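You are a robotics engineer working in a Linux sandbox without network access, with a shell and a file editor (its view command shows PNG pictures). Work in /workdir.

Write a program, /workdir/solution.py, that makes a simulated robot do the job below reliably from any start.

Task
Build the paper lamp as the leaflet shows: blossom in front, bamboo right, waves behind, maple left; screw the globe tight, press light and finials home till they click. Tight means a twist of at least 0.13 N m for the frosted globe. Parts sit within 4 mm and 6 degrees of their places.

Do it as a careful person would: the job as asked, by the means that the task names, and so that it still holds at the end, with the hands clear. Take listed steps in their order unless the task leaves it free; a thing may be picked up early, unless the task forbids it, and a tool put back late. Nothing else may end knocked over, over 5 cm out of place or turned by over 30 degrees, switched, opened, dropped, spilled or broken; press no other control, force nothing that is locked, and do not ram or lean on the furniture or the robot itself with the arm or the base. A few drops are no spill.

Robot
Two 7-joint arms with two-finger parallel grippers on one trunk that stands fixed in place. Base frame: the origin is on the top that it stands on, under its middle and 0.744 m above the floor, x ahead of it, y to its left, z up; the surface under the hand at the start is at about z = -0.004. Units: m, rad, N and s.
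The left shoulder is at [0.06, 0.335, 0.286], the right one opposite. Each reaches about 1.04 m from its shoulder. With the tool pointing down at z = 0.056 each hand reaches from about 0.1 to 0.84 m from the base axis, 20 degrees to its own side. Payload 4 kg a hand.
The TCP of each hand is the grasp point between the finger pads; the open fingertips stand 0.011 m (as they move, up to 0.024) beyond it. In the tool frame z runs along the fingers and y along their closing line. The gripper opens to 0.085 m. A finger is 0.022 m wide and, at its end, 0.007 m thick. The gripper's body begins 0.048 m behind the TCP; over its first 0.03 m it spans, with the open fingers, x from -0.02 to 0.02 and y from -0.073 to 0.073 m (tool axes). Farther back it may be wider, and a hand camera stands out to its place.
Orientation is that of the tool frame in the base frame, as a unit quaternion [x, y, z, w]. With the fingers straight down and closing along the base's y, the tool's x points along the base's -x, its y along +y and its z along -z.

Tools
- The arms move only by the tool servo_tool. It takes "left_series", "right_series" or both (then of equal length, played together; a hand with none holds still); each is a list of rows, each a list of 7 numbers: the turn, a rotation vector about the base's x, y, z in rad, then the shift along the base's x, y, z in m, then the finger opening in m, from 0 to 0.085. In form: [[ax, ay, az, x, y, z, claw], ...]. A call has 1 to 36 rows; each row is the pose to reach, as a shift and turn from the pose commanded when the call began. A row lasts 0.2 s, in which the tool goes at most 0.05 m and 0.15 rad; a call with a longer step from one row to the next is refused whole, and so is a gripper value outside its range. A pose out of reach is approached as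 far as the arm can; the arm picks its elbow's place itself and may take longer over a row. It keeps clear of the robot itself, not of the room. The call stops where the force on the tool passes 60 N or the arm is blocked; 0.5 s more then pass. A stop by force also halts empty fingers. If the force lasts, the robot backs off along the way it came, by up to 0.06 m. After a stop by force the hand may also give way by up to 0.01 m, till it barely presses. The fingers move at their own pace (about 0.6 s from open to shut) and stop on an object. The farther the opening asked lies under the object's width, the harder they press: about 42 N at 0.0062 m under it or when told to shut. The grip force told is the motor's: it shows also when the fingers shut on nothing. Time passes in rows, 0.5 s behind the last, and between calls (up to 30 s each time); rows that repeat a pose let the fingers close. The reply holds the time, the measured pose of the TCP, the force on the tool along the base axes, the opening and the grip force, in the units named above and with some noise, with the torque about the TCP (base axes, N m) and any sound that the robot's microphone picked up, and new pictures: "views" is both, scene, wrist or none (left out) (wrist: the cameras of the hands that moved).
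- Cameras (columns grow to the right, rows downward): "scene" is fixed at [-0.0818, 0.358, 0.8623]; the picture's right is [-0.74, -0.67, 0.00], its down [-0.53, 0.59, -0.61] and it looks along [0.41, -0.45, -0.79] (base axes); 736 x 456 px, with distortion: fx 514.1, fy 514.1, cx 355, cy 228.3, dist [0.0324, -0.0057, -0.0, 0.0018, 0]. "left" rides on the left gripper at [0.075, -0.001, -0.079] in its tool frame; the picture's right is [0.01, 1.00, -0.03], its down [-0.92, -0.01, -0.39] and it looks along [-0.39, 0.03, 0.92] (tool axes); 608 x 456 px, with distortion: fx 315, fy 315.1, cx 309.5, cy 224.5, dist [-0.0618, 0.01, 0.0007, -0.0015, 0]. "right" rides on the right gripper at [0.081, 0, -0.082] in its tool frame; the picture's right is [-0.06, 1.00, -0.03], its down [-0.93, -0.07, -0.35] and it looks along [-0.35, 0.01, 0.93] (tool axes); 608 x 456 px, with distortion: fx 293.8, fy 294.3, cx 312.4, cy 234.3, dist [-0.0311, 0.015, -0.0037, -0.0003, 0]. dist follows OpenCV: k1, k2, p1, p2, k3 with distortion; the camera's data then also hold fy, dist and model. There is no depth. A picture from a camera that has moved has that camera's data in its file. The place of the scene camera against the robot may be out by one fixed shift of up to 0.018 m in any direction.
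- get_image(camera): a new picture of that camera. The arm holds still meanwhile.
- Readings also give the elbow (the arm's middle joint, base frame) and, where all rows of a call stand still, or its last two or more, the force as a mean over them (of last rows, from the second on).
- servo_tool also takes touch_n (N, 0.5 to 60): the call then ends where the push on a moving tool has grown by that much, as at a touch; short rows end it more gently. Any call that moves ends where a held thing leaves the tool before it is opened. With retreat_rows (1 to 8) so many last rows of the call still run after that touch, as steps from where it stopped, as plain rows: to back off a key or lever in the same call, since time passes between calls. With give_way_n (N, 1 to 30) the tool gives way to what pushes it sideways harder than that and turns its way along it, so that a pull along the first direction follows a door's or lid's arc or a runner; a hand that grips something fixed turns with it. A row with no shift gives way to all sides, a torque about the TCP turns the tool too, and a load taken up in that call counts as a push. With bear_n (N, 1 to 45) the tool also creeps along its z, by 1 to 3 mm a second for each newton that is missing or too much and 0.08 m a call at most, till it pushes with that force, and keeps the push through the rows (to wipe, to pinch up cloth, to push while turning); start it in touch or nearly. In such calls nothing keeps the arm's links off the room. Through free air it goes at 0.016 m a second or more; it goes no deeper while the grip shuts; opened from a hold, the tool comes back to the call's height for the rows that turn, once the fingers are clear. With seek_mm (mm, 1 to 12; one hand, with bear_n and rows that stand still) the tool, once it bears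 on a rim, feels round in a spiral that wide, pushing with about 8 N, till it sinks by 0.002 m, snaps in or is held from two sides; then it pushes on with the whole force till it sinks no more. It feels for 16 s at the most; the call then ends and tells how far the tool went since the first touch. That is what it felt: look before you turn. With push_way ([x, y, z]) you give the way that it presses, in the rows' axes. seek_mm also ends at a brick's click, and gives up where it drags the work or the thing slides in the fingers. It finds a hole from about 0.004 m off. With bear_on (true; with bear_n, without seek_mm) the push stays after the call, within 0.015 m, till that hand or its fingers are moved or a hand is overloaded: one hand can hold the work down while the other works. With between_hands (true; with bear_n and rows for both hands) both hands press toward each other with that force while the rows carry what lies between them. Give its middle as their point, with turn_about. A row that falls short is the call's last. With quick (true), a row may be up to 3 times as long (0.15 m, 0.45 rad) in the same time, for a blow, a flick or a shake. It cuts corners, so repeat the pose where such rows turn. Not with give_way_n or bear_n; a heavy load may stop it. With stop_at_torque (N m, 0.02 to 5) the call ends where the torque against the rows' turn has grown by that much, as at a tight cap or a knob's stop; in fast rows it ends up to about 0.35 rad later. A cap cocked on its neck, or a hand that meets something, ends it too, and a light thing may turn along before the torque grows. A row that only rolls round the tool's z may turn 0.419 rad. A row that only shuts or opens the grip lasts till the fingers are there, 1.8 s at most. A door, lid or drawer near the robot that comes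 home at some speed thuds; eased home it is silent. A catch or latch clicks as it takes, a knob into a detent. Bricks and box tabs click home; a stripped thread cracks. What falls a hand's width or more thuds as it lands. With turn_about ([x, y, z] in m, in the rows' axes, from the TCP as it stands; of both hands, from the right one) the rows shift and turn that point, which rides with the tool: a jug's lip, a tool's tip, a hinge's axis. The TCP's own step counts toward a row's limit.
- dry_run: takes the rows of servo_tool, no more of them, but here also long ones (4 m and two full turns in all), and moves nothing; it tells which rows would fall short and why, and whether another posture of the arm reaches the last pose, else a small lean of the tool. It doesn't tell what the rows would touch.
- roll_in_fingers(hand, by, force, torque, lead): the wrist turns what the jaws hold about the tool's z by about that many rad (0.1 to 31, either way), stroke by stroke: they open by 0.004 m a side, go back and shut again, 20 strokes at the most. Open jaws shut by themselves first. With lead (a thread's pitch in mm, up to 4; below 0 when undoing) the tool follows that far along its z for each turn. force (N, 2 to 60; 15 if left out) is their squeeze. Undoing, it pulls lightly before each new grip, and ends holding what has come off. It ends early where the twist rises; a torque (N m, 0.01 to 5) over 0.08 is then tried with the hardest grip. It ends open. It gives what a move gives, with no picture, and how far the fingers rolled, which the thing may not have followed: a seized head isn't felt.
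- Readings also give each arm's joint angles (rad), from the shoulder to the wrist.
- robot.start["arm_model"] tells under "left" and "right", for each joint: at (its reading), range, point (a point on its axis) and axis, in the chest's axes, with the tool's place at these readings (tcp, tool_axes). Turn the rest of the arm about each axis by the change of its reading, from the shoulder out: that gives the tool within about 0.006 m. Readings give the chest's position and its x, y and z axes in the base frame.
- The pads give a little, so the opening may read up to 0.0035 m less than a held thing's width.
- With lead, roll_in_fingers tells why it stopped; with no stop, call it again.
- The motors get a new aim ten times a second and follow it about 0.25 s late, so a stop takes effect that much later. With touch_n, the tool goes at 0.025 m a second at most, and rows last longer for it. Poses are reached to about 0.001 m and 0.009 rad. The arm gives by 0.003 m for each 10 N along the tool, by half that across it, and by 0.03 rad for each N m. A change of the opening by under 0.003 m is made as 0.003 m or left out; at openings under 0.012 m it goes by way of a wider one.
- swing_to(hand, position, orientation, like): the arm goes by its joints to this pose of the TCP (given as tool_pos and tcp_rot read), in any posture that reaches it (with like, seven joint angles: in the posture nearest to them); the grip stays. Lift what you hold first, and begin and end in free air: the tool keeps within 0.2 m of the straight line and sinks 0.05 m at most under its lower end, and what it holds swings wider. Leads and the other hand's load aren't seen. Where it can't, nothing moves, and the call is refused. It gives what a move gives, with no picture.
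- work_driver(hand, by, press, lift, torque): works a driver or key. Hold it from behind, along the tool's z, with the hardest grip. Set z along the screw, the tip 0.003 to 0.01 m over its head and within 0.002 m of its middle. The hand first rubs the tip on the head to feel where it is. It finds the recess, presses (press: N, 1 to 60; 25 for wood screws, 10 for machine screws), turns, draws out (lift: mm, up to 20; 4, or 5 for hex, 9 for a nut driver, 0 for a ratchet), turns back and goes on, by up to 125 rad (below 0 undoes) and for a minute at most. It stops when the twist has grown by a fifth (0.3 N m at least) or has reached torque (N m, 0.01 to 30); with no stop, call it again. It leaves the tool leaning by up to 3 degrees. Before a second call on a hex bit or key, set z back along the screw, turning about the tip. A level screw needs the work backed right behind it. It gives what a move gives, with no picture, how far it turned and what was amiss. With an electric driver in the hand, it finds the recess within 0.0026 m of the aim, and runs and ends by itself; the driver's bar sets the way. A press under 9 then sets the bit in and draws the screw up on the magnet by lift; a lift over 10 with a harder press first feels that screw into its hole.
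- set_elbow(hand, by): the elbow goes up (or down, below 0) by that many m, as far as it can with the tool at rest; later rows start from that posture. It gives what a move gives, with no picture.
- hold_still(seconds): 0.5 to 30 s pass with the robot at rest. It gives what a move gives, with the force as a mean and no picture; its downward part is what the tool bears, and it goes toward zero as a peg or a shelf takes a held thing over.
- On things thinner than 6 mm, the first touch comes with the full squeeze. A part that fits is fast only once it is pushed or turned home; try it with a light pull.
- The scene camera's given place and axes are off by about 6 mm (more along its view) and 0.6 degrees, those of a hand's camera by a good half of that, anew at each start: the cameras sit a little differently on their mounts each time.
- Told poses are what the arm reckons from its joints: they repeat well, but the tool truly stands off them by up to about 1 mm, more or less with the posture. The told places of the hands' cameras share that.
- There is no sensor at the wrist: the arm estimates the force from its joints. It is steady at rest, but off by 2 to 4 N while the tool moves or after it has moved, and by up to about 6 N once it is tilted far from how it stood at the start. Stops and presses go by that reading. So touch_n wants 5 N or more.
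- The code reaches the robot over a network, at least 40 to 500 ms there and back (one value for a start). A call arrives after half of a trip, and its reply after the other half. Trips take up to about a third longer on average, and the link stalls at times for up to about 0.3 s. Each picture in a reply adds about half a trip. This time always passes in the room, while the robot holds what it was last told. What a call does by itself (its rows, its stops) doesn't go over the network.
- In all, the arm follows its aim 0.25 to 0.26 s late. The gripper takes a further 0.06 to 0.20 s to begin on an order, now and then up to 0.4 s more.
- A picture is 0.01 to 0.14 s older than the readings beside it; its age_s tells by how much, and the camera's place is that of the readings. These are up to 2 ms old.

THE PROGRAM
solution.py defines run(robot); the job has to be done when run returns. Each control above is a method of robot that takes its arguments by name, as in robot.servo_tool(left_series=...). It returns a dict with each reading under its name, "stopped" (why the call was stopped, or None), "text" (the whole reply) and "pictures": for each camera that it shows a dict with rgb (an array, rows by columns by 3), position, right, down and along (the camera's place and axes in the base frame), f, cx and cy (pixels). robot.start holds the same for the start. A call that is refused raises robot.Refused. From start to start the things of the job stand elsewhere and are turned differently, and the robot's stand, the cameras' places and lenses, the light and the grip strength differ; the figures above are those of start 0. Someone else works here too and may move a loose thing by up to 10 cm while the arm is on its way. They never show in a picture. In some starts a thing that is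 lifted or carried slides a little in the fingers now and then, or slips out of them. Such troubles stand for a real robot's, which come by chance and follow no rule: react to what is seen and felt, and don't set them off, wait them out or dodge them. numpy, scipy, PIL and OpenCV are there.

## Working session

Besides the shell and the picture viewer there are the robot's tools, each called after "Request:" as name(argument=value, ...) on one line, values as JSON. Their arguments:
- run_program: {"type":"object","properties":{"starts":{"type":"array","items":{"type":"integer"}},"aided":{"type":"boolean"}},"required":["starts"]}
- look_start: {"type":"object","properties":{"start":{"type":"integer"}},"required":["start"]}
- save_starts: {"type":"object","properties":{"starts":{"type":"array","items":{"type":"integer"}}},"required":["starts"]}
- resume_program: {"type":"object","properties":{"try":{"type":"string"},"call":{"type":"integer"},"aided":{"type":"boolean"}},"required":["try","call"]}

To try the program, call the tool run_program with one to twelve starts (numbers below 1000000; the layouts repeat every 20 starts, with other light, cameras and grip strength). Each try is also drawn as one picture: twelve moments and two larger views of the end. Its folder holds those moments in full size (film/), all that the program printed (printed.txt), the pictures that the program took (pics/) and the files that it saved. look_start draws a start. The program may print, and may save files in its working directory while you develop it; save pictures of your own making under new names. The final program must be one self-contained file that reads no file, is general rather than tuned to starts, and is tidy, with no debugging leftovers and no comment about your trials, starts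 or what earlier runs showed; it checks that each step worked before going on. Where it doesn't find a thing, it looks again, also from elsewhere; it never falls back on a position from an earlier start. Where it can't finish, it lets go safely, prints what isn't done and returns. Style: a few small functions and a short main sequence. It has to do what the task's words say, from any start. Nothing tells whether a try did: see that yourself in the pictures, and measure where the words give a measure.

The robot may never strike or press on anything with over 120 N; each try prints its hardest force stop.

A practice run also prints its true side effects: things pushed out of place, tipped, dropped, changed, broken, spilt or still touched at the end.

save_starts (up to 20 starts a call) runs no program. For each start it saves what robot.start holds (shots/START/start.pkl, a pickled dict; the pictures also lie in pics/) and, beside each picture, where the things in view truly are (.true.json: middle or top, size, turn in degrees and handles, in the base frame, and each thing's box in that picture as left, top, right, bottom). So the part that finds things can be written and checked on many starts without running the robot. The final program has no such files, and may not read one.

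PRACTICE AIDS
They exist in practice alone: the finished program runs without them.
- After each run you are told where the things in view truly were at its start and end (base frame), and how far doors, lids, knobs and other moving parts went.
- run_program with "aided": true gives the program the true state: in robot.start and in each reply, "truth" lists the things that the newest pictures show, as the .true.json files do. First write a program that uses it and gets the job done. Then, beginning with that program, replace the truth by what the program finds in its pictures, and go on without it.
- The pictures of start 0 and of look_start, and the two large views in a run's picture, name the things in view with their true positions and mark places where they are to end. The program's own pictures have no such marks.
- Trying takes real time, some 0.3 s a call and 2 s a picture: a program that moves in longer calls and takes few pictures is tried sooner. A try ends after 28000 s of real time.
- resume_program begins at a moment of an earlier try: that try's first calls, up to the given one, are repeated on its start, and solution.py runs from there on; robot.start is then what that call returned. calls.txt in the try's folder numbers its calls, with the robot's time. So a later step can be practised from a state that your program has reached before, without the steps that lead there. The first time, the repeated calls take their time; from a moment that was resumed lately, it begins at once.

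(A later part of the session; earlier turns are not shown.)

```bash
cd /workdir/dev && cat e_bench.py
```

```text
# ---------------------------------------------------------------- what is where

TRAY = 0.006
INKS = {"blossom": -18, "bamboo": 125, "waves": -118, "maple": 13}


def cells(points):
    """Rows and columns of points in the maps of the bench."""
    i, j = np.moveaxis((points[..., :2] / CELL + (100.5, 400.5)).astype(int), -1, 0)
    return i.clip(0, 500), j.clip(0, 800)


def footprint(corners):
    return cv2.convexHull(np.int32(np.transpose(cells(corners)[::-1])))


class Bench:
    """The arms, the loose parts and the lamp as far as it is built."""

    def __init__(self, robot):
        self.arms = [Arm(robot, "left"), Arm(robot, "right")]
        self.loose, self.built, self.parked = [], {}, []
        self.base = self.scale = self.kinds = None
        self.grid = ground((0.3, 0), (0.5, 0.8), CELL, 0)
        self.grain = np.zeros((*self.grid.shape[:2], 2), np.float32)
        self.area = np.zeros(self.grid.shape[:2], np.uint8)

    def others(self, *parts):
        return [p for p in [self.base, *self.built.values(), *self.loose] if p not in parts]

    def mm(self, *v):
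        return vec(*v) * self.scale / 1000

    def clear_height(self, arm):
        """The TCP's height at which the hand and its load pass over everything."""
        top = max([0.19] + [part.pose(2 * part.kind.middle)[2] for part in self.built.values()])
        return top + 0.045 + (arm.load.kind.grip[2] if arm.load else 0)

    def park(self, arm):
        if arm not in self.parked:
            arm.travel(Pose((0.28, 0.56 * arm.sign, 0.38), down(1.5 * arm.sign)), 0.34)
            self.parked.append(arm)

    def travel(self, arm, goal, opening=None):
        for other in self.arms:
            if other is not arm:
                self.park(other)
        self.parked = [other for other in self.parked if other is not arm]
        arm.travel(goal, self.clear_height(arm), opening)

    def look_round(self, arm, point, height, stands):
        """Views of a point from the stands (bearing and offset) that the arm can reach."""
        views = []
        for bearing, *offset in stands:
            pose = at_least(arm.over(point, bearing, height, offset), self.clear_height(arm))
            if arm.posture(pose) is not None:
                self.travel(arm, pose, OPEN)
                views.append(arm.look())
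        return views

    def find_base(self, arm):
        """Finds the lamp base and calibrates the arm's camera on it."""
        for bearing, y in ((0.7, 0.05), (2.5, -0.1), (4.5, 0.2)):
            views = self.look_round(arm, vec(0.3, y * arm.sign, 0), 0.4, [(bearing, 0, 0)])
            match, pose, scale = spot_base(views[0])
            if match < 0.6:
                continue
            stands = [(0.8, 0.04, 0.12), (2.3, 0.04, -0.12), (3.9, 0.04, 0.12), (5.4, 0.04, -0.12)]
            views += self.look_round(arm, pose.p, 0.25, stands)
            told = arm.mount
            mount_from_pads(arm, views)
            pose, scale, quality = calibrate(arm, views, pose, scale)
            log("base", arm.side, match, pose.p, scale, quality)  #dbg
            if quality > 0.8:
                ring = pose(np.array(circle(0.033, 0.03)) * scale)
                arm.wood = np.median(hue(np.concatenate([view.colours(ring)[view.shows(ring)] for view in views])), 0)
                self.scale = self.scale or scale
                self.kinds = self.kinds or kit_kinds(scale)
                self.base = Part(self.kinds["base"], pose)
                return views
            arm.mount = told
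        raise Mishap("the lamp base was not found")

    def floor(self, middle, half):
        return ground(middle, half, CELL, self.base.pose.p[2] + TRAY * 0.8)

    def side_of(self, arm):
        return self.base.pose.p + (0.04, 0.23 * arm.sign, 0)

    def survey(self):
        """Looks over both sides of the base and notes the parts there, and where the top is plain."""
        for arm, names in zip(self.arms[::-1], (("panel", "slat"), ("post", "frame", "globe", "light", "finial"))):
            views = self.find_base(arm)
            views += self.look_round(arm, self.side_of(arm), 0.28, [(5.2, -0.02, 0), (3.1, -0.02, 0), (1.0, -0.02, 0)])
            for name in names:
                for _ in range(self.kinds[name].count):
                    self.notice(find(self.kinds[name], views, self.floor(self.side_of(arm), (0.28, 0.27)), self.others()), views)
            for view in views:
                self.note_grain(view)
        corners = np.concatenate([part.pose(part.shape.corners[0]) for part in self.others()])
        cv2.fillConvexPoly(self.area, footprint(corners), 1)

    def notice(self, part, views):
        log("notice", part.kind.name, part.middle, part.upright, part.score, dbg_err(part))  #dbg
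        if part.score > 0.17:
            part.ink = ink(part, views, self.others())
            self.loose.append(part)

    def note_grain(self, view):
        """Adds up how sharp the edges are that a view shows on the top: rims, holders and foreign things."""
        clear = view.clear.copy()
        for part in self.others():
            for corners in part.shape.corners:
                view.paint(clear, part.pose(corners), 0)
        clear = cv2.erode(clear, np.ones((7, 7)))
        sharp = np.minimum(cv2.morphologyEx(np.log(view.image[..., 1]), cv2.MORPH_GRADIENT, np.ones((3, 3))), 0.6)
        self.grain += sample(np.dstack([sharp * clear, clear]), view.project(self.grid + UP * (self.base.pose.p[2] + 2 * TRAY)))

    def heights(self, *left_out):
        """Maps of the heights that a hand must keep above, and of those that it had better keep above."""
        table = self.base.pose.p[2]
        hard = np.full(self.area.shape, table, np.float32)
        solids = [part.pose(corners) for part in self.others(*left_out) for corners in part.shape.corners]
        for corners in sorted(solids, key=lambda c: c[:, 2].max()):
            cv2.fillConvexPoly(hard, footprint(corners), corners[:, 2].max())
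        rough = self.grain[..., 0] > 0.22 * (self.grain[..., 1] + 0.1)
        abroad = cv2.distanceTransform(1 - self.area, cv2.DIST_L2, 5) * CELL
        soft = np.maximum(hard, table + np.maximum(0.02 * rough, np.clip(2.5 * (abroad - 0.05), 0, 0.27)))
        return hard, cv2.dilate(soft, np.ones((7, 7)))

    def free_spots(self, soft, room):
        """Places on the top with this much free room round them, the roomiest first."""
        free = cv2.distanceTransform(np.uint8(soft < self.base.pose.p[2] + 0.01), cv2.DIST_L2, 5) * CELL
        spots = []
        while free.max() > room and len(spots) < 10:
            spots.append(self.grid[np.unravel_index(free.argmax(), free.shape)])
            free[length(self.grid - spots[-1]) < 0.05] = 0
        return [spot + UP * (self.base.pose.p[2] + TRAY) for spot in spots]

    def refit(self, part, views, half):
        """The part where the views show it: as before, or else up to half away from there."""
        others = self.others(part)
        same = settle(part, views, others)
        near = find(part.kind, views, self.floor(part.middle, [half + part.shape.size[0]] * 2), others)
        log("refit", part.kind.name, same.score, (same.middle - part.middle) * 1000, near.score, (near.middle - part.middle) * 1000, near.upright, dbg_err(same))  #dbg
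        return near if near.score > 1.15 * same.score else same

    def check_base(self, views):
        """Corrects where the base is, with all that is built on it."""
        seen = fit(self.base, views, (0.003, 0.003, 0.0005, 0, 0, 0.05), self.others(self.base))
        log("  base", seen.score, (seen.pose.p - self.base.pose.p) * 1000, dbg_err(seen))  #dbg
        shift = seen.pose @ self.base.pose.inv
        for part in (self.base, *self.built.values()):
            part.pose = shift @ part.pose

    def search(self, kind, near):
        """Looks for one more part of a kind: near a point first, then over both sides of the base."""
        own = min(self.arms, key=lambda arm: length(near - arm.shoulder))
        places = [(own, near, 0.16)] + [(arm, self.side_of(arm), 0.3) for arm in sorted(self.arms, key=lambda a: a is not own)]
        found = []
        for arm, point, half in places:
            views = self.look_round(arm, point, half, [(bearing, 0, 0) for bearing in (0.8, 2.4, 3.9, 5.5)])
            if views:
                found.append((find(kind, views, self.floor(point, (half, half)), self.others()), views))
                if found[-1][0].score > 0.3:
                    break
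        self.notice(*max(found, key=lambda f: f[0].score))


# ---------------------------------------------------------------- choosing a grip

@functools.cache
def hand_points(opening, width):
    """Points on the hand and wrist, with a margin, while it closes from an opening to a width."""
    gap, tip = 500 * opening, 1000 * fingertip(width)
    boxes = [((-12, 12), (500 * width + 3, gap + 8), (tip - 6, tip)), ((-12, 12), (gap, gap + 15), (tip - 42, tip - 5)),
             ((-17, 17), (gap, gap + 36), (tip - 58, tip - 39)), ((-19, 19), (gap, gap * 0.6 + 53), (-60, tip - 56)),
             ((-19, 19), (40, gap * 0.3 + 64), (-100, -46)), ((-23, 23), (0, 45), (-100, -46)), ((-40, 40), (0, 27), (-200, -100)), ((-27, 27), (0, 41), (-200, -100)),
             ((-59, -35), (0, 20), (-124, -81)), ((40, 105), (0, 25), (-125, -78)), ((35, 85), (0, 50), (-175, -138)),
             ((-50, 50), (0, 50), (-360, -200))]
    points = []
    for box in boxes:
        step = 3 if box[2][1] > 0 else 5 if box[2][1] > -150 else 12
        lattice = np.stack(np.meshgrid(*(np.linspace(a, b, int((b - a) / step) + 2) for a, b in box)), -1).reshape(-1, 3)
        points.append(lattice[np.isclose(lattice[:, :, None], box).any((1, 2)) & (lattice[:, 1] >= 0)])
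    points = np.concatenate(points) / 1000
    return np.float32(np.r_[points, points * (1, -1, 1)])


SLACK = 0.012
MOST_LEAN = {"light": 0.3, "globe": 0.05, "post": 0.3, "slat": 0.15, "panel": 0.3, "frame": 0.3, "finial": 0.3}
Grip = collections.namedtuple("Grip", "tool width cost")
Plan = collections.namedtuple("Plan", "cost arm grip start end", defaults=[np.inf] + [None] * 4)


def grips(kind):
    """Tool poses in a part's frame: across it at many angles, and a round part also end to end."""
    offsets = (0, -0.03, 0.03) if kind.name == "slat" else (0,)
    for angle, depth, offset in itertools.product(np.radians(np.arange(-105, 106, 7.5)), kind.depths, offsets):
        tool = Pose(kind.grip + X * offset, down(0, Y * angle)) @ Pose(UP * (depth - fingertip(kind.width)))
        yield Grip(tool, kind.width, 400 * (kind.depths[0] - depth) + 100 * abs(offset))
    if not kind.period:
        width = kind.shape.size[2]
        yield Grip(Pose(kind.middle, down(0, X * np.pi / 2)) @ Pose(UP * (0.007 - fingertip(width))), width, 6)


def crowding(tool, width, maps, floor):
    """How badly the hand would fit in at this pose."""
    points = tool(hand_points(width + SLACK, width))
    at, z = cells(points), points[:, 2]
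    hits = np.sum(z < np.maximum(maps[0][at], floor))
    return np.cbrt(np.sum(z < maps[1][at])) + (25 + hits) * (hits > 0)


def best_hold(bench, arm, kind, poses, grip, maps, most_lean=1.1):
    """The least cost of a grip on a part in any of these poses, and that pose."""
    options, height = [], bench.clear_height(arm) + kind.grip[2]
    for pose in poses:
        tool = pose @ grip.tool
        lean, roll = np.arccos(np.clip(-tool.R[2, 2], -1, 1)), abs(tool.R[2, 1])
        if lean < most_lean and roll < 0.3:
            floor = pose(np.concatenate(kind.shape.corners))[:, 2].min() + 0.0003
            options.append((crowding(tool, grip.width, maps, floor) + 4 * lean + 8 * roll, pose, tool))
    for cost, pose, tool in sorted(options, key=lambda option: option[0]):
        if cost < 150 and all(arm.posture(p, 0.08) is not None for p in (tool, at_least(tool, height))):
            return cost, pose
    return np.inf, None


def spins(pose, step):
    return [pose @ Pose(R=turn(UP * yaw)) for yaw in np.arange(0, 6.28, step or np.pi / 12)]


def plan(bench, part, targets, maps, most_lean=1.1):
    """The cheapest way to carry a part to one of the target poses in one grip."""
    kind, pose, starts, best = part.kind, part.pose, [], Plan()
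    if not kind.period and not part.upright:
        pose = pose @ Pose(R=turn(UP * np.arctan2(pose.R[2, 1], pose.R[2, 0])))
    for arm, grip in itertools.product(bench.arms, grips(kind)):
        if max(-target.R[2] @ grip.tool.R[:, 2] for target in targets) > np.cos(most_lean):
            cost, start = best_hold(bench, arm, kind, spins(pose, kind.period), grip, maps)
            starts.append(Plan(cost + grip.cost + 4 * length(part.middle - arm.shoulder), arm, grip, start))
    for way in sorted(starts, key=lambda way: way.cost):
        if way.cost < best.cost:
            more, end = best_hold(bench, way.arm, kind, targets, way.grip, maps, most_lean)
            if way.cost + more < best.cost:
                best = way._replace(cost=way.cost + more, end=end)
    return best


def plan_next(bench, part, goal):
    """The next carry: straight to the goal, or else to a free spot where the part can be gripped anew."""
    kind, maps = part.kind, bench.heights(part)
    ways = [plan(bench, part, spins(goal, kind.period), maps, MOST_LEAN[kind.name])]
    standing = [pose for spot in bench.free_spots(maps[1], kind.shape.size[0] / 2) for pose in spins(Pose(spot), np.pi / 8)]
    if ways[0].cost > 20 and standing:
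        way = plan(bench, part, standing, maps)
        ways.append(way._replace(cost=way.cost + 5))
        if way.cost > 30 and not part.upright:
            lying = [pose @ Pose((-kind.middle[2], 0, kind.width / 2), LYING) for pose in standing]
            slant = min(grips(kind), key=lambda grip: abs(grip.tool.R[0, 2] - 0.5) + abs(grip.tool.R[2, 2] + 0.87) - 1e-3 * grip.cost)
            more, target = min((best_hold(bench, arm, kind, lying, slant, maps) for arm in bench.arms), key=lambda hold: hold[0])
            if target is not None:
                way = plan(bench, part, spins(target, np.pi / 2), maps)
                ways.append(way._replace(cost=way.cost + more + 15))
    return min(ways, key=lambda way: way.cost)
```

```bash
cd /workdir/dev && cat f_steps.py x_dbg.py build.sh h.py mont.py crop.py
```

```text
# ---------------------------------------------------------------- taking and putting

def held(arm):
    return arm.tool @ arm.load.pose


def carry(arm, pose, step=0.04, **options):
    return arm.move(pose @ arm.load.pose.inv, step, **options)


def carry_exactly(arm, pose):
    for _ in range(3):
        carry(arm, pose, 0.015)
        log("  miss", (held(arm).p - pose.p) * 1000, rotvec(held(arm).R @ pose.R.T) * 1000)  #dbg
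        if length(held(arm).p - pose.p) < 0.00025:
            break


def check_load(arm, views):
    """Measures how the load sits in the fingers."""
    before = arm.load
    arm.load = fit(before, [view.from_tool() for view in views], (0.002, 0.0005, 0.002, 0.005, 0.05, 0.005), reaches=(10, 6, 3, 2))
    log("  load", arm.load.score, (arm.load.pose.p - before.pose.p) * 1000, rotvec(arm.load.pose.R @ before.pose.R.T) * 1000, dbg_err(Part(before.kind, held(arm))))  #dbg


def confirm(bench, part, views):
    """Corrects where a loose part is; where it is gone or lies differently, the step has to begin anew."""
    seen = bench.refit(part, views, 0.005)
    if seen.score < 0.15:
        bench.loose.remove(part)
        bench.search(part.kind, part.middle)
        raise Mishap(f"the {part.kind.name} was not where it had been")
    turned_by = length(seen.pose.R[:, 2] - part.pose.R[:, 2])
    moved_by = length(seen.middle - part.middle)
    part.pose = min(spins(seen.pose, part.kind.period or 0.01), key=lambda pose: np.abs(pose.R - part.pose.R).sum())
    if turned_by > 0.4 or moved_by > 0.008:
        raise Mishap(f"the {part.kind.name} lies differently")


def take(bench, part, way):
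    """Grips a loose part as planned, checking on it on the way down, and lifts it."""
    arm, grip, part.pose = way.arm, way.grip, way.start
    high = [at_least(part.pose @ grip.tool @ Pose(-UP * back), bench.clear_height(arm)) for back in (0.15, 0.07, 0)]
    bench.travel(arm, next(pose for pose in high if pose is high[-1] or arm.posture(pose) is not None), OPEN)
    views = [arm.look()]
    dbg_others(bench, views)  #dbg
    confirm(bench, part, views)
    arm.fingers(grip.width + SLACK)
    bench.travel(arm, part.pose @ grip.tool + UP * 0.04)
    views.append(arm.look())
    confirm(bench, part, views)
    tool = part.pose @ grip.tool
    arm.move(tool + UP * 0.035)
    if arm.move(tool, 0.004, touch_n=8):
        if arm.tool.p[2] > tool.p[2] + 0.005:
            raise Mishap(f"the fingers met something beside the {part.kind.name}")
        arm.move(arm.tool + UP * 0.002)
    seat = arm.tool.inv(tool.p) * (1, 0, 1)
    arm.fingers(0)
    if abs(arm.width - grip.width) > 0.003:
        arm.fingers(grip.width + SLACK)
        raise Mishap(f"the fingers missed the {part.kind.name}")
    bench.loose.remove(part)
    arm.load = Part(part.kind, grip.tool.inv + seat)
    arm.move(arm.tool + UP * 0.025, 0.008)
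    arm.rise(bench.clear_height(arm))
    check_load(arm, [arm.look()])


def let_go(bench, arm):
    """Opens the fingers and lifts the hand clear; gives the pose in which the part was left."""
    pose, arm.load = held(arm), None
    arm.fingers(arm.width + SLACK)
    arm.move(arm.tool + UP * 0.03, 0.01)
    arm.rise(bench.clear_height(arm))
    return pose


def set_down(bench, arm, part, pose):
    bench.travel(arm, pose @ arm.load.pose.inv + UP * 0.02)
    check_load(arm, [arm.look()])
    carry(arm, pose + UP * 0.006, 0.01)
    carry(arm, pose + UP * -0.012, 0.002, touch_n=6)
    part.pose = let_go(bench, arm)
    bench.loose.append(part)


def fetch(bench, parts, goal):
    """Takes the handiest of the parts in a grip that suits the goal; gives the arm and the goal as that grip turns it."""
    way, part = min(((plan_next(bench, part, goal), part) for part in parts), key=lambda choice: choice[0].cost)
    for _ in range(4):
        if way.arm is None:
            break
        log("PLAN", part.kind.name, part.middle, way.cost, way.arm.side, way.grip.tool.R[:, 2], way.grip.cost, "->", way.end.p)  #dbg
        take(bench, part, way)
        if np.allclose(way.end.p, goal.p):
            return way.arm, goal.inv @ way.end
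        set_down(bench, way.arm, part, way.end)
        way = plan_next(bench, part, goal)
    raise Mishap(f"no hand can get at the {part.kind.name}")


def sight(bench, arm, entry):
    """Brings the load to just over its entry (a pose on the base), with two looks at it and at the base."""
    tool = bench.base.pose @ entry @ arm.load.pose.inv
    back = tool + (UP * 0.08 - 0.035 * unit(tool.R[:, 0] * (1, 1, 0)))
    bench.travel(arm, at_least(back if arm.posture(back) is not None else tool + UP * 0.08, bench.clear_height(arm)))
    views = [arm.look()]
    bench.check_base(views)
    check_load(arm, views)
    bench.travel(arm, bench.base.pose @ entry @ arm.load.pose.inv + UP * 0.022)
    views.append(arm.look())
    bench.check_base(views)
    check_load(arm, views[1:])
    return views


def pin(bench, views, corner):
    """Where the foot of a post's pin is."""
    post = bench.built["post", corner]
    part = Part(bench.kinds["pin"], post.pose @ Pose(bench.mm(0, 0, 152)))
    seen = fit(part, views, (0.002, 0.002, 0.0005, 0, 0, 0), bench.others(post), (8, 4, 2, 1.5))
    log("  pin", corner, seen.score, (seen.pose.p - part.pose.p) * 1000)  #dbg
    return (seen if seen.score > 0.1 else part).pose.p


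def sink(arm, goal, depth):
    """Lowers the load into a fit that is so deep, feeling round for the way in where it lands on the rim."""
    for k in range(20):
        aim = goal + turn(UP * 2.4 * k) @ X * 0.00055 * np.sqrt(k)
        if k:
            arm.move(arm.tool + UP * 0.002)
        carry_exactly(arm, aim + UP * (depth + 0.003))
        carry(arm, aim + UP * (depth - 0.006), 0.002, touch_n=6)
        log("  sink", k, (held(arm).p - goal.p) * 1000)  #dbg
        if held(arm).p[2] < goal.p[2] + depth - 0.0025:
            return aim
    raise Mishap(f"the {arm.load.kind.name} did not go in")


def clicked(arm):
    return any(sound in arm.reply["text"] for sound in ("snap", "click"))


def press_home(arm, goal):
    """Presses the load down till it clicks."""
    for force in (25, 35, 45):
        arm.rows(np.zeros((6, 6)), bear_n=force, push_way=[0, 0, -1])
        log("  press", force, (held(arm).p - goal.p) * 1000)  #dbg
        if clicked(arm):
            return True
    return False


def put_light(bench, arm, place, slot):
    sight(bench, arm, place + bench.mm(0, 0, 20))
    goal = sink(arm, bench.base.pose @ place, 0.02 * bench.scale)
    carry(arm, goal, 0.003, touch_n=8)
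    return clicked(arm) or press_home(arm, goal)


def put_globe(bench, arm, place, slot):
    views = sight(bench, arm, place + bench.mm(0, 0, 11))
    light = bench.built["light", 0]
    seen = fit(light, views[:1], (0.0005, 0.0005, 0.001, 0, 0, 0), lowest=0.025)
    log("  light", seen.score, (seen.pose.p - light.pose.p) * 1000)  #dbg
    goal = bench.base.pose @ place
    carry_exactly(arm, goal + bench.mm(0, 0, 14))
    carry(arm, goal, 0.002, touch_n=6)
    log("  globe", (held(arm).p - goal.p) * 1000)  #dbg
    for _ in range(3):
        stopped = arm.call("roll_in_fingers", by=20, lead=1.5, torque=0.2)
        log("  globe", (held(arm).p - goal.p) * 1000, arm.reply["text"][-400:])  #dbg
        if stopped:
            return True
    return False


def put_post(bench, arm, place, slot):
    sight(bench, arm, place + bench.mm(0, 0, 20))
    goal = sink(arm, bench.base.pose @ place, 0.02 * bench.scale)
    carry(arm, goal + UP * -0.002, 0.004, touch_n=12)
    log("  post", (held(arm).p - goal.p) * 1000)  #dbg
    return True


def put_board(bench, arm, place, slot):
    """Slides a slat or panel down its grooves; one corner goes in first, which gives the other more room."""
    top = bench.mm(162)[0] - place.p[2]
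    views = sight(bench, arm, place + UP * (top + 0.005))
    ends = sorted(range(4), key=lambda i: length(bench.built["post", i].pose.p - bench.base.pose(place.p)))[:2]
    near, far = sorted((pin(bench, views, i) for i in ends), key=lambda p: length(p - views[-1].camera.p))
    along = unit((near - far) * (1, 1, 0))
    R = bench.base.pose.R @ place.R
    R = turn(arc(R[:, 0] * np.sign(R[:, 0] @ along), along)) @ R
    half = arm.load.shape.size[0] / 2
    corner = Pose(near - along * (0.05 * bench.scale - half))
    tilted = corner @ Pose(R=turn(np.cross(UP, along) * 0.09)) @ Pose(-along * half, R)
    level = corner @ Pose(-along * half, R)
    carry_exactly(arm, tilted + (UP * 0.004 - along * 0.0013))
    path = [tilted + (UP * -0.005 - along * 0.0013), tilted + (UP * -0.005 + along * 0.0015),
            level + (UP * -0.005 + along * 0.0015), level + UP * -0.006, level + UP * -0.02]
    tools = [arm.tool] + [pose @ arm.load.pose.inv for pose in path]
    stopped = arm.play([pose for a, b in zip(tools, tools[1:]) for pose in line(a, b, 0.0015)], touch_n=7)
    log("  board", stopped, (held(arm).p - level.p) * 1000)  #dbg
    arm.look()  #dbg
    if stopped:
        raise Mishap(f"the {arm.load.kind.name} caught on a post")
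    depth = min(top + 0.002, arm.tool.p[2] - held(arm).p[2] + 0.076 - 0.02 * bench.scale)
    carry(arm, level + UP * -depth, 0.005, touch_n=12)
    log("  board", depth, (held(arm).p - level.p) * 1000)  #dbg
    return True


def put_frame(bench, arm, place, slot):
    views = sight(bench, arm, place + bench.mm(0, 0, 20))
    pins = bench.base.pose.inv([pin(bench, views[:1], i) for i in range(4)])
    yaw = np.mean([a * p[1] - b * p[0] for (a, b), p in zip(CORNERS, pins)]) / (0.1 * bench.scale)
    goal = sink(arm, bench.base.pose @ Pose(pins.mean(0), turn(UP * yaw) @ place.R), 0.02 * bench.scale)
    carry(arm, goal + UP * -0.002, 0.004, touch_n=12)
    log("  frame", (held(arm).p - goal.p) * 1000)  #dbg
    return True


def put_finial(bench, arm, place, slot):
    views = sight(bench, arm, place + bench.mm(0, 0, 12))
    goal = Pose(pin(bench, views, slot) + bench.mm(0, 0, 8), bench.base.pose.R @ place.R)
    goal = sink(arm, goal, 0.012 * bench.scale)
    return clicked(arm) or press_home(arm, goal)


def leaflet():
    """The steps in their order: part, slot, place on the base (mm, and quarter turns), and how it is put there."""
    sides = {"blossom": (-50, 0, 1), "bamboo": (0, -50, 0), "waves": (50, 0, 1), "maple": (0, 50, 0)}
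    yield "light", 0, (0, 0, 10, 0), put_light
    yield "globe", 0, (0, 0, 56, 0), put_globe
    yield from (("post", i, (50 * a, 50 * b, 10, 0), put_post) for i, (a, b) in enumerate(CORNERS))
    for name, z in (("slat", 30), ("panel", 62)):
        yield from ((name, side, (x, y, z, quarters), put_board) for side, (x, y, quarters) in sides.items())
    yield "frame", 0, (0, 0, 162, 1), put_frame
    yield from (("finial", i, (50 * a, 50 * b, 170, 0), put_finial) for i, (a, b) in enumerate(CORNERS))


def print_on(panel):
    angle = np.degrees(np.arctan2(panel.ink[1], panel.ink[0]))
    return min(INKS, key=lambda name: abs(wrap(INKS[name] - angle, 360)))


def build(bench, name, slot, where, put):
    kind, place = bench.kinds[name], Pose(bench.mm(*where[:3]), turn(UP * where[3] * np.pi / 2))
    parts = [part for part in bench.loose if part.kind is kind and (name != "panel" or print_on(part) == slot)]
    if not parts:
        bench.search(kind, bench.base.pose.p)
        raise Mishap(f"the {name} was not found")
    arm, spin = fetch(bench, parts, bench.base.pose @ place + UP * (0.07 if name == "slat" else 0.004))
    put(bench, arm, place @ spin, slot)
    let_go(bench, arm)
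    bench.built[name, slot] = Part(kind, bench.base.pose @ place)
    dbg_built(bench, arm, bench.built[name, slot])  #dbg


def run(robot):
    bench = Bench(robot)
    for arm in bench.arms:
        arm.rise(0.38)
    bench.survey()
    for step in leaflet():
        for _ in range(3):
            try:
                log("STEP", step[:2])  #dbg
                build(bench, *step)
                break
            except Mishap as trouble:
                log("MISHAP", trouble)  #dbg
                if any(arm.load for arm in bench.arms):
                    return
        else:
            return


import pickle, time
cv2.setNumThreads(1)
np.set_printoptions(precision=3, suppress=True, linewidth=200)
DBG = dict(time=0, truth=[], n=0, bench=None)
def _f(a):
    if isinstance(a, (float, np.floating)): return f"{a:.3f}"
    if isinstance(a, np.ndarray): return "[" + " ".join(f"{x:.3f}" if np.abs(a).max() < 0.7 else f"{x:.1f}" for x in a.ravel()) + "]"
    return str(a)
def log(*a):
    with open("log.txt", "a") as f: print(f"{DBG['time']:.0f} #{DBG['n']}", *map(_f, a), file=f)
def dbg_read(arm):
    r = arm.reply; DBG["time"] = r["time"]
    extra = [l for l in r["text"].split("\n") if not l.startswith(("left", "right", "chest", "time"))]
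    if extra and r["time"] > 0: log("   >", arm.side[0], arm.tool.p, "F", arm.force, "|".join(extra)[:260])
def dbg_err(part):
    T = [t for t in DBG["truth"] if part.kind.name in t["name"]]
    if not T: return "-"
    t = min(T, key=lambda t: length(part.middle - t["centre"]))
    return "err" + _f((part.middle - t["centre"]) * 1000) + (f" tilt{t['tilt']}" if t["tilt"] else "")
def _look(self):
    r = self.robot.get_image(camera=self.side); pic = r["pictures"][self.side]
    DBG["truth"] = r.get("truth") or []; DBG["n"] += 1; B = DBG["bench"]
    P = lambda p: (p.kind.name, p.pose.p, p.pose.R)
    jpg = cv2.imencode(".jpg", pic["rgb"][..., ::-1], [cv2.IMWRITE_JPEG_QUALITY, 97, cv2.IMWRITE_JPEG_SAMPLING_FACTOR, cv2.IMWRITE_JPEG_SAMPLING_FACTOR_444])[1]
    pickle.dump(dict(pic=dict(pic, rgb=None), jpg=jpg, p=self.tool.p, R=self.tool.R, w=self.width, q=self.q, truth=DBG["truth"], side=self.side,
                     mount=(self.mount.p, self.mount.R), wood=self.wood, scale=B.scale, load=self.load and P(self.load),
                     parts=[P(p) for p in B.others() if p], nbuilt=len(B.built)), open(f"v{DBG['n']}.pkl", "wb"))
    return View(self, pic)
Arm.look = _look
_init = Bench.__init__
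def _binit(self, robot): _init(self, robot); DBG["bench"] = self
Bench.__init__ = _binit
def dbg_others(bench, views):
    out = []
    for p in bench.loose:
        o = bench.others(p)
        if views[0].shows(p.pose(p.shape.points[::7]), o).mean() > 0.8: out.append(f"{p.kind.name[:3]}{settle(p, views, o).score / p.score:.1f}")
    log("  others", *out)
def dbg_built(bench, arm, part):
    v = arm.look(); s = fit(part, [v], (0.002, 0.002, 0.002, 0.01, 0.01, 0.01), bench.others(part))
    log("BUILT", part.kind.name, s.score, (s.middle - part.middle) * 1000, dbg_err(part), "cpu", time.process_time())
#!/bin/bash
cd /workdir
if [ "$1" = dbg ]; then (echo 'import os; os.environ["OPENBLAS_NUM_THREADS"]="1"'; cat dev/[a-g]_*.py dev/x_dbg.py $2) > solution.py; else cat dev/[a-g]_*.py | grep -v '#dbg$' > solution.py; fi
python3 -m py_compile solution.py && wc -l solution.py; d=bak/$(date +%d%H%M); mkdir -p $d; cp dev/[a-g]_*.py $d
# offline harness
import sys,pickle,glob,os,time
sys.path.insert(0,'/workdir/dev')
for _f in sorted(glob.glob('/workdir/dev/[a-g]_*.py')): exec(compile(open(_f).read(),_f,'exec'))
from mont import mont
np.set_printoptions(precision=2, suppress=True, linewidth=200)
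class FakeArm: mount=None; load=None
def load_view(arm,f):
    d=pickle.load(open(f,'rb')); pic=d['pic']; arm.tool=Pose(d['p'],d['R']); arm.width=d['w']
    cam=Pose(pic['position'],Rotation.from_matrix(np.array([pic['right'],pic['down'],pic['along']]).T).as_matrix())
    if arm.mount is None: arm.mount=arm.tool.inv@cam
    v=View(arm,pic); v.truth=d['truth']; v.name=f; v.told=arm.tool.inv@cam; return v
def tr(v,n): return [t for t in v.truth if n in t['name']]
def calibrated(d,side,redo=False):
    arm=FakeArm(); c=f'{d}/{side}_cal.cache'
    if os.path.exists(c) and not redo:
        m,b,s,q=pickle.load(open(c,'rb')); arm.mount=Pose(*m); return arm,Pose(*b),s,q
    vs=[load_view(arm,f) for f in sorted(glob.glob(f'{d}/{side}cal*.pkl')+glob.glob(f'{d}/{side}over.pkl'))]
    t=tr(vs[-1],'lamp base')[0]; mount_from_pads(arm,vs)
    b,s,q=calibrate(arm,vs,Pose([*t['centre'][:2],-0.004],turn(UP*wrap(np.radians(t['yaw']+2),np.pi/2))),t['size'][0]/.138*1.02)
    pickle.dump(((arm.mount.p,arm.mount.R),(b.p,b.R),s,q),open(c,'wb')); return arm,b,s,q
def overlay(v,items,centre=None,size=0.08,out=400):
    if centre is None: z=1; o=np.zeros(2); im=v.lens['rgb'][...,::-1]
    else:
        h=size/2*v.lens['f']/v.camera.inv(centre)[2]; o=v.project(centre)-h; z=out/2/h
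        im=cv2.warpAffine(v.lens['rgb'][...,::-1].copy(),np.c_[np.eye(2)*z,-o*z],(out,out),flags=cv2.INTER_CUBIC)
    im=(255*(im/255.)**.7).astype(np.uint8).copy()
    for sh,pose,*col in items:
        P,_,outer=sh.outline(pose.inv(v.camera.p))
        for u,k in zip((v.project(pose(P))-o)*z,outer): cv2.circle(im,(int(u[0]*8),int(u[1]*8)),8 if centre is not None else 4,col[0] if col else (0,255,0) if k else (255,255,0),-1,cv2.LINE_AA,3)
    return im
SETS=sorted(glob.glob('/workdir/runs/003*')+glob.glob('/workdir/runs/007*'))
def backproject(v,uv,z):
    P=vec(0.3,0,z); L=v.lens; d=v.camera.R@vec((uv[0]-L['cx'])/L['f'],(uv[1]-L['cy'])/L['f'],1); P=v.camera.p+d*(z-v.camera.p[2])/d[2]
    for _ in range(5):
        u=v.project(P); J=np.c_[v.project(P+X*1e-4)-u,v.project(P+Y*1e-4)-u]/1e-4; P[:2]+=np.linalg.solve(J,np.array(uv)-u)
    return P
def all_views(d,side):
    arm,b,s,q=calibrated(d,side)
    return arm,b,s,{os.path.basename(f)[1:-4]:load_view(arm,f) for f in sorted(glob.glob(f'{d}/{side}*.pkl'))}
def true_parts(views):
    out=[]
    for v in views:
        for t in v.truth:
            k=[k for k in('base','light','globe','finial','post','slat','panel','frame') if k in t['name']]
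            if k and not any(o[0]==k[0] and length(vec(*o[2]['centre'])-t['centre'])<0.005 for o in out):
                out.append((k[0],Pose([*t['centre'][:2],t['foot_top_z'][0]],turn(UP*np.radians(t['yaw']))),t))
    return out
def set_wood(arm,views,b,s):
    P=b(np.array(circle(33,30,n=24))*s/1000); arm.wood=np.median(hue(np.concatenate([v.colours(P)[v.shows(P)] for v in views])),0)
import sys,pickle,cv2,numpy as np
def load(f):
    if f.endswith('.pkl'): return pickle.load(open(f,'rb'))['pic']['rgb'][...,::-1].copy()
    return cv2.imread(f)
def mont(ims,cols,out,scale=1):
    h=max(i.shape[0] for i in ims); w=max(i.shape[1] for i in ims)
    ims=[cv2.copyMakeBorder(i,0,h-i.shape[0],0,w-i.shape[1],0) for i in ims]
    while len(ims)%cols: ims.append(np.zeros_like(ims[0]))
    m=np.vstack([np.hstack(ims[i:i+cols]) for i in range(0,len(ims),cols)])
    if scale!=1: m=cv2.resize(m,None,fx=scale,fy=scale,interpolation=cv2.INTER_CUBIC if scale>1 else cv2.INTER_AREA)
    cv2.imwrite(out,m,[cv2.IMWRITE_JPEG_QUALITY,92])
if __name__=='__main__':
    cols=int(sys.argv[1]); scale=float(sys.argv[2]); fs=sys.argv[3:]
    ims=[load(f) for f in fs]
    if scale<0: ims=[i[::-1,::-1].copy() for i in ims]; scale=-scale
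    for i,f in zip(ims,fs): cv2.putText(i,f.split('/')[-1],(3,14),0,0.5,(0,255,255),1)
    mont(ims,cols,'/workdir/v/m.jpg',scale)
import sys; sys.path.insert(0,'/workdir/dev')
from mont import *
# usage: crop.py cols size outsize file:x:y[:r] ...   (r = coordinates in the 180-degree turned picture)
cols,size,out=map(int,sys.argv[1:4]); ims=[]
for a in sys.argv[4:]:
    p=a.split(':'); im=load(p[0])
    if len(p)>3: im=im[::-1,::-1]
    x,y=int(p[1]),int(p[2]); im=cv2.copyMakeBorder(im,size,size,size,size,0)
    c=im[y+size//2:y+size//2+size,x+size//2:x+size//2+size]
    c=(255*(c/255.)**0.65).astype(np.uint8)
    ims.append(cv2.resize(c,(out,out),interpolation=cv2.INTER_CUBIC))
mont(ims,cols,'/workdir/v/m.jpg')
```

```bash
cd /workdir && grep -v notice runs/012_start104/log.txt | head -90; tail -60 runs/012_start0/calls.txt | cut -c1-200 | head -30
```

```text
7 #0 swing [-0.5 0.5 -1.3 1.1 0.5 1.8 2.5] [0.9 0.1 0.0 1.2 0.0 1.8 2.4]
25 #5 base right 0.832 [0.226 -0.060 -0.002] 1.036 0.891
27 #5 swing [1.6 -0.1 0.2 2.0 0.0 1.3 -2.7] [0.1 -0.3 0.0 2.0 -0.0 1.4 -1.9]
55 #9 swing [0.2 0.2 -0.9 1.2 0.2 1.8 2.3] [1.3 0.6 0.0 1.1 -0.0 1.5 2.2]
68 #12 swing [1.3 0.0 0.3 1.8 -0.0 1.3 -0.5] [1.1 0.6 0.0 1.1 0.0 1.5 -2.2]
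75 #13 base left 0.821 [0.227 -0.059 -0.003] 1.037 0.942
86 #16 STEP ('light', 0)
86 #16 PLAN light [0.261 0.246 0.031] 2.393 left [-0.1 0.0 -1.0] 0.000 -> [0.227 -0.059 0.011]
101 #17   others pos0.9 fra1.1 glo0.8 lig1.1 fin1.0 fin1.1 fin0.7 fin1.0
101 #17 refit light 0.530 [0.372 -0.359 -0.015] 0.462 [0.412 -0.384 -0.159] True err[0.5 -0.3 -0.9]
104 #18 refit light 0.481 [0.172 0.095 -0.053] 0.455 [0.280 0.083 -0.180] True err[0.6 -0.2 -0.9]
113 #19   load 0.181 [0.535 -0.198 -0.191] [-0.1 18.5 0.1] err[1.1 -0.7 -0.2]
118 #20   base 0.737 [-0.134 -0.069 0.206] err[-0.541 -0.650 0.423]
118 #20   load 0.255 [1.4 -0.1 1.8] [-0.4 100.3 -0.1] err[-2.4 -0.3 -2.1] tilt1
120 #21   base 0.723 [0.078 0.065 -0.014] err[-0.463 -0.586 0.410]
120 #21   load 0.337 [-0.9 0.2 1.5] [0.7 25.3 0.0] err[-3.4 -1.6 -3.2] tilt7
121 #21   miss [0.3 -0.6 0.8] [-3.5 -1.5 -1.3]
122 #21   miss [0.2 -0.7 -0.3] [-3.5 -1.5 -1.3]
123 #21   miss [-0.7 0.2 -0.3] [1.5 5.4 -1.4]
125 #21   sink 0 [0.2 1.0 15.1]
126 #21    > l [0.231 -0.057 0.070] F [-0.9 0.8 -1.6] stopped in row 5 (left hand): the force on the tool changed by as much as was asked; the commanded pose now lies on the row's line, as far along as the tool got
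128 #21   press 25 [-0.8 0.1 5.4]
130 #21   press 35 [-0.7 -0.1 4.5]
132 #21   press 45 [-1.2 -0.4 2.2]
136 #22 BUILT light 0.575 [0.8 1.3 -0.2] err[-1.5 -1.6 -5.2] tilt6 cpu 13.802
136 #22 STEP ('globe', 0)
136 #22 PLAN globe [0.257 0.098 0.019] 20.154 right [-0.9 0.0 -0.5] 0.000 -> [0.130 0.086 0.003]
140 #22 swing [1.0 0.3 -0.2 1.3 0.1 1.6 -1.5] [-0.8 0.0 0.0 1.5 -0.0 1.7 2.5]
154 #22 swing [0.7 -0.1 1.4 1.5 0.1 1.7 2.3] [1.4 -0.0 0.0 2.1 0.5 0.7 2.2]
160 #23   others pos0.6 pos0.6 pos0.7 fra1.4 glo1.2 fin1.1 fin0.9 fin0.7 fin0.8
160 #23 refit globe 0.772 [3.1 -2.4 0.1] 0.769 [3.3 -2.2 -0.3] False err[1.3 -0.4 0.3] tilt92
163 #23 swing [1.4 -0.0 0.0 2.1 0.5 0.7 2.2] [1.3 0.1 0.0 2.0 0.4 0.6 2.4]
166 #24 refit globe 0.542 [-0.021 0.389 0.220] 0.525 [0.224 0.499 -0.226] False err[1.2 0.0 0.6] tilt92
175 #25   load 0.473 [0.6 -0.0 -2.1] [0.1 -25.2 0.3] err[-1.2 -2.1 0.7] tilt92
181 #26   load 0.321 [0.017 0.038 0.123] [0.1 -3.2 0.1] err[-0.6 -0.3 2.1] tilt1
185 #26    > r [0.141 0.082 0.030] F [1.3 -2.0 1.7] stopped in row 9 (right hand): the force on the tool changed by as much as was asked; the commanded pose now lies on the row's line, as far along as the tool got
189 #26 PLAN globe [0.130 0.086 0.025] 2.017 right [0.0 0.0 -1.0] 0.000 -> [0.227 -0.059 0.059]
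195 #27   others fin1.0 fin0.9 fin0.9 fin1.1 glo0.7
195 #27 refit globe 0.472 [0.1 -1.5 -0.0] 0.461 [1.3 -1.3 3.3] True err[-0.6 -2.3 2.3]
198 #27 swing [1.8 0.3 0.6 1.6 -0.2 1.3 -1.1] [1.4 0.3 0.0 1.6 -0.0 1.3 -1.3]
203 #28 refit globe 0.413 [0.642 0.510 -0.138] 0.318 [1.2 0.4 3.3] True err[0.1 -1.8 2.1]
211 #29   load 0.210 [0.152 0.006 0.210] [0.1 -0.8 -0.0] err[0.8 -0.4 2.7]
213 #30   base 0.704 [-0.9 -0.7 0.3] err[-1.4 -1.3 0.7]
213 #30   load 0.209 [-0.112 0.035 0.060] [-0.2 1.2 -0.0] err[0.1 -0.1 2.6]
215 #31   base 0.681 [0.016 0.261 -0.064] err[-1.3 -1.0 0.6]
215 #31   load 0.227 [-0.4 0.0 0.9] [-0.2 -9.3 -0.0] err[0.7 -0.1 1.3]
215 #31   light 0.336 [0.487 0.206 -0.482]
216 #31   miss [-0.4 0.8 3.3] [0.1 0.7 -1.3]
217 #31   miss [0.2 0.8 2.9] [0.1 0.7 0.7]
218 #31   miss [0.9 1.0 2.7] [5.0 -4.5 -1.3]
220 #31    > r [0.226 -0.059 0.114] F [-0.4 1.1 1.6] stopped in row 3 (right hand): the force on the tool changed by as much as was asked; the commanded pose now lies on the row's line, as far along as the tool got
220 #31   globe [0.4 0.4 17.2]
242 #31    > r [0.227 -0.060 0.111] F [0.4 0.8 0.5] fingers rolled: 2.967|strokes: 2|stopped: the grip shut on nothing
242 #31 MISHAP the globe slipped out of the fingers
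242 #31 STEP ('globe', 0)
259 #35 MISHAP the globe was not found
259 #35 STEP ('globe', 0)
259 #35 PLAN globe [0.278 0.049 0.019] 19.623 right [-0.9 0.0 -0.5] 0.000 -> [0.130 0.086 0.003]
262 #36   others pos0.6 pos0.5 pos0.5 fin0.7 fin0.9 fin0.7 fin0.7 glo0.8
262 #36 refit globe 0.363 [-1.4 5.5 -0.0] 0.392 [-1.9 8.2 -0.2] False err[-2.7 5.5 -3.6] tilt77
266 #37 refit globe 0.281 [0.1 -0.9 0.0] 0.268 [-0.003 -0.492 -0.187] False err[-2.6 4.6 -3.6] tilt77
276 #38   load 0.598 [-0.9 -0.1 -2.7] [0.0 38.7 0.1] err[-1.2 1.6 0.3] tilt78
286 #39   load 0.322 [0.344 -0.020 -0.269] [0.0 3.4 0.1] err[-1.4 -0.3 -0.6] tilt10
290 #39    > r [0.136 0.083 0.030] F [0.0 -0.8 3.0] stopped in row 9 (right hand): the force on the tool changed by as much as was asked; the commanded pose now lies on the row's line, as far along as the tool got
294 #39 PLAN globe [0.130 0.086 0.025] 2.020 right [0.0 0.0 -1.0] 0.000 -> [0.226 -0.059 0.059]
300 #40   others fin1.0 fin0.8 fin0.9 fin1.0 glo1.0
300 #40 refit globe 0.458 [-6.0 0.6 -0.0] 0.462 [-4.5 0.8 4.1] True err[-1.1 -1.6 1.7]
304 #41 refit globe 0.400 [0.560 0.680 -0.074] 0.309 [1.5 0.5 4.1] True err[-0.5 -0.9 1.6]
312 #42   load 0.212 [1.0 -0.1 -0.1] [-0.0 15.1 0.0] err[0.4 -0.8 2.2]
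315 #43   base 0.703 [-0.7 -0.3 0.1] err[-2.1 -1.4 0.7]
315 #43   load 0.225 [-0.027 0.070 -0.033] [-0.306 -0.054 0.009] err[-0.2 -0.5 1.9] tilt1
316 #44   base 0.651 [0.138 0.334 -0.313] err[-1.9 -1.0 0.4]
316 #44   load 0.220 [-0.329 0.053 0.612] [0.3 1.4 0.0] err[-0.9 -0.4 1.0]
316 #44   light 0.382 [0.548 0.374 -0.581]
318 #44   miss [0.2 0.7 3.1] [6.8 -1.2 -2.4]
319 #44   miss [0.5 0.9 3.1] [-0.7 -4.5 -4.3]
320 #44   miss [0.6 1.1 3.0] [6.6 0.8 3.8]
321 #44    > r [0.225 -0.059 0.113] F [1.1 0.4 0.6] stopped in row 3 (right hand): the force on the tool changed by as much as was asked; the commanded pose now lies on the row's line, as far along as the tool got
321 #44   globe [-0.2 -0.1 17.5]
343 #44    > r [0.224 -0.059 0.110] F [-0.2 1.2 1.4] fingers rolled: 2.967|strokes: 2|stopped: the grip shut on nothing
343 #44 MISHAP the globe slipped out of the fingers
79 160.9 s get_image
80 162.3 s servo_tool
81 164.9 s servo_tool
82 166.1 s servo_tool
83 167.7 s servo_tool
84 169.5 s servo_tool
85 169.6 s get_image
86 172.5 s servo_tool
87 172.7 s get_image
88 174.5 s servo_tool
89 174.6 s get_image
90 175.9 s servo_tool
91 176.9 s servo_tool
92 177.9 s servo_tool
93 179.3 s servo_tool
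94 202.1 s roll_in_fingers
95 203.7 s servo_tool
96 209.3 s servo_tool
97 209.4 s get_image
98 212.9 s servo_tool
99 213.0 s get_image
100 216.2 s servo_tool
101 216.4 s get_image
102 219.8 s servo_tool
103 219.9 s get_image
104 227.4 s servo_tool
105 227.5 s get_image
106 231.0 s servo_tool
107 231.1 s get_image
108 234.4 s servo_tool
```

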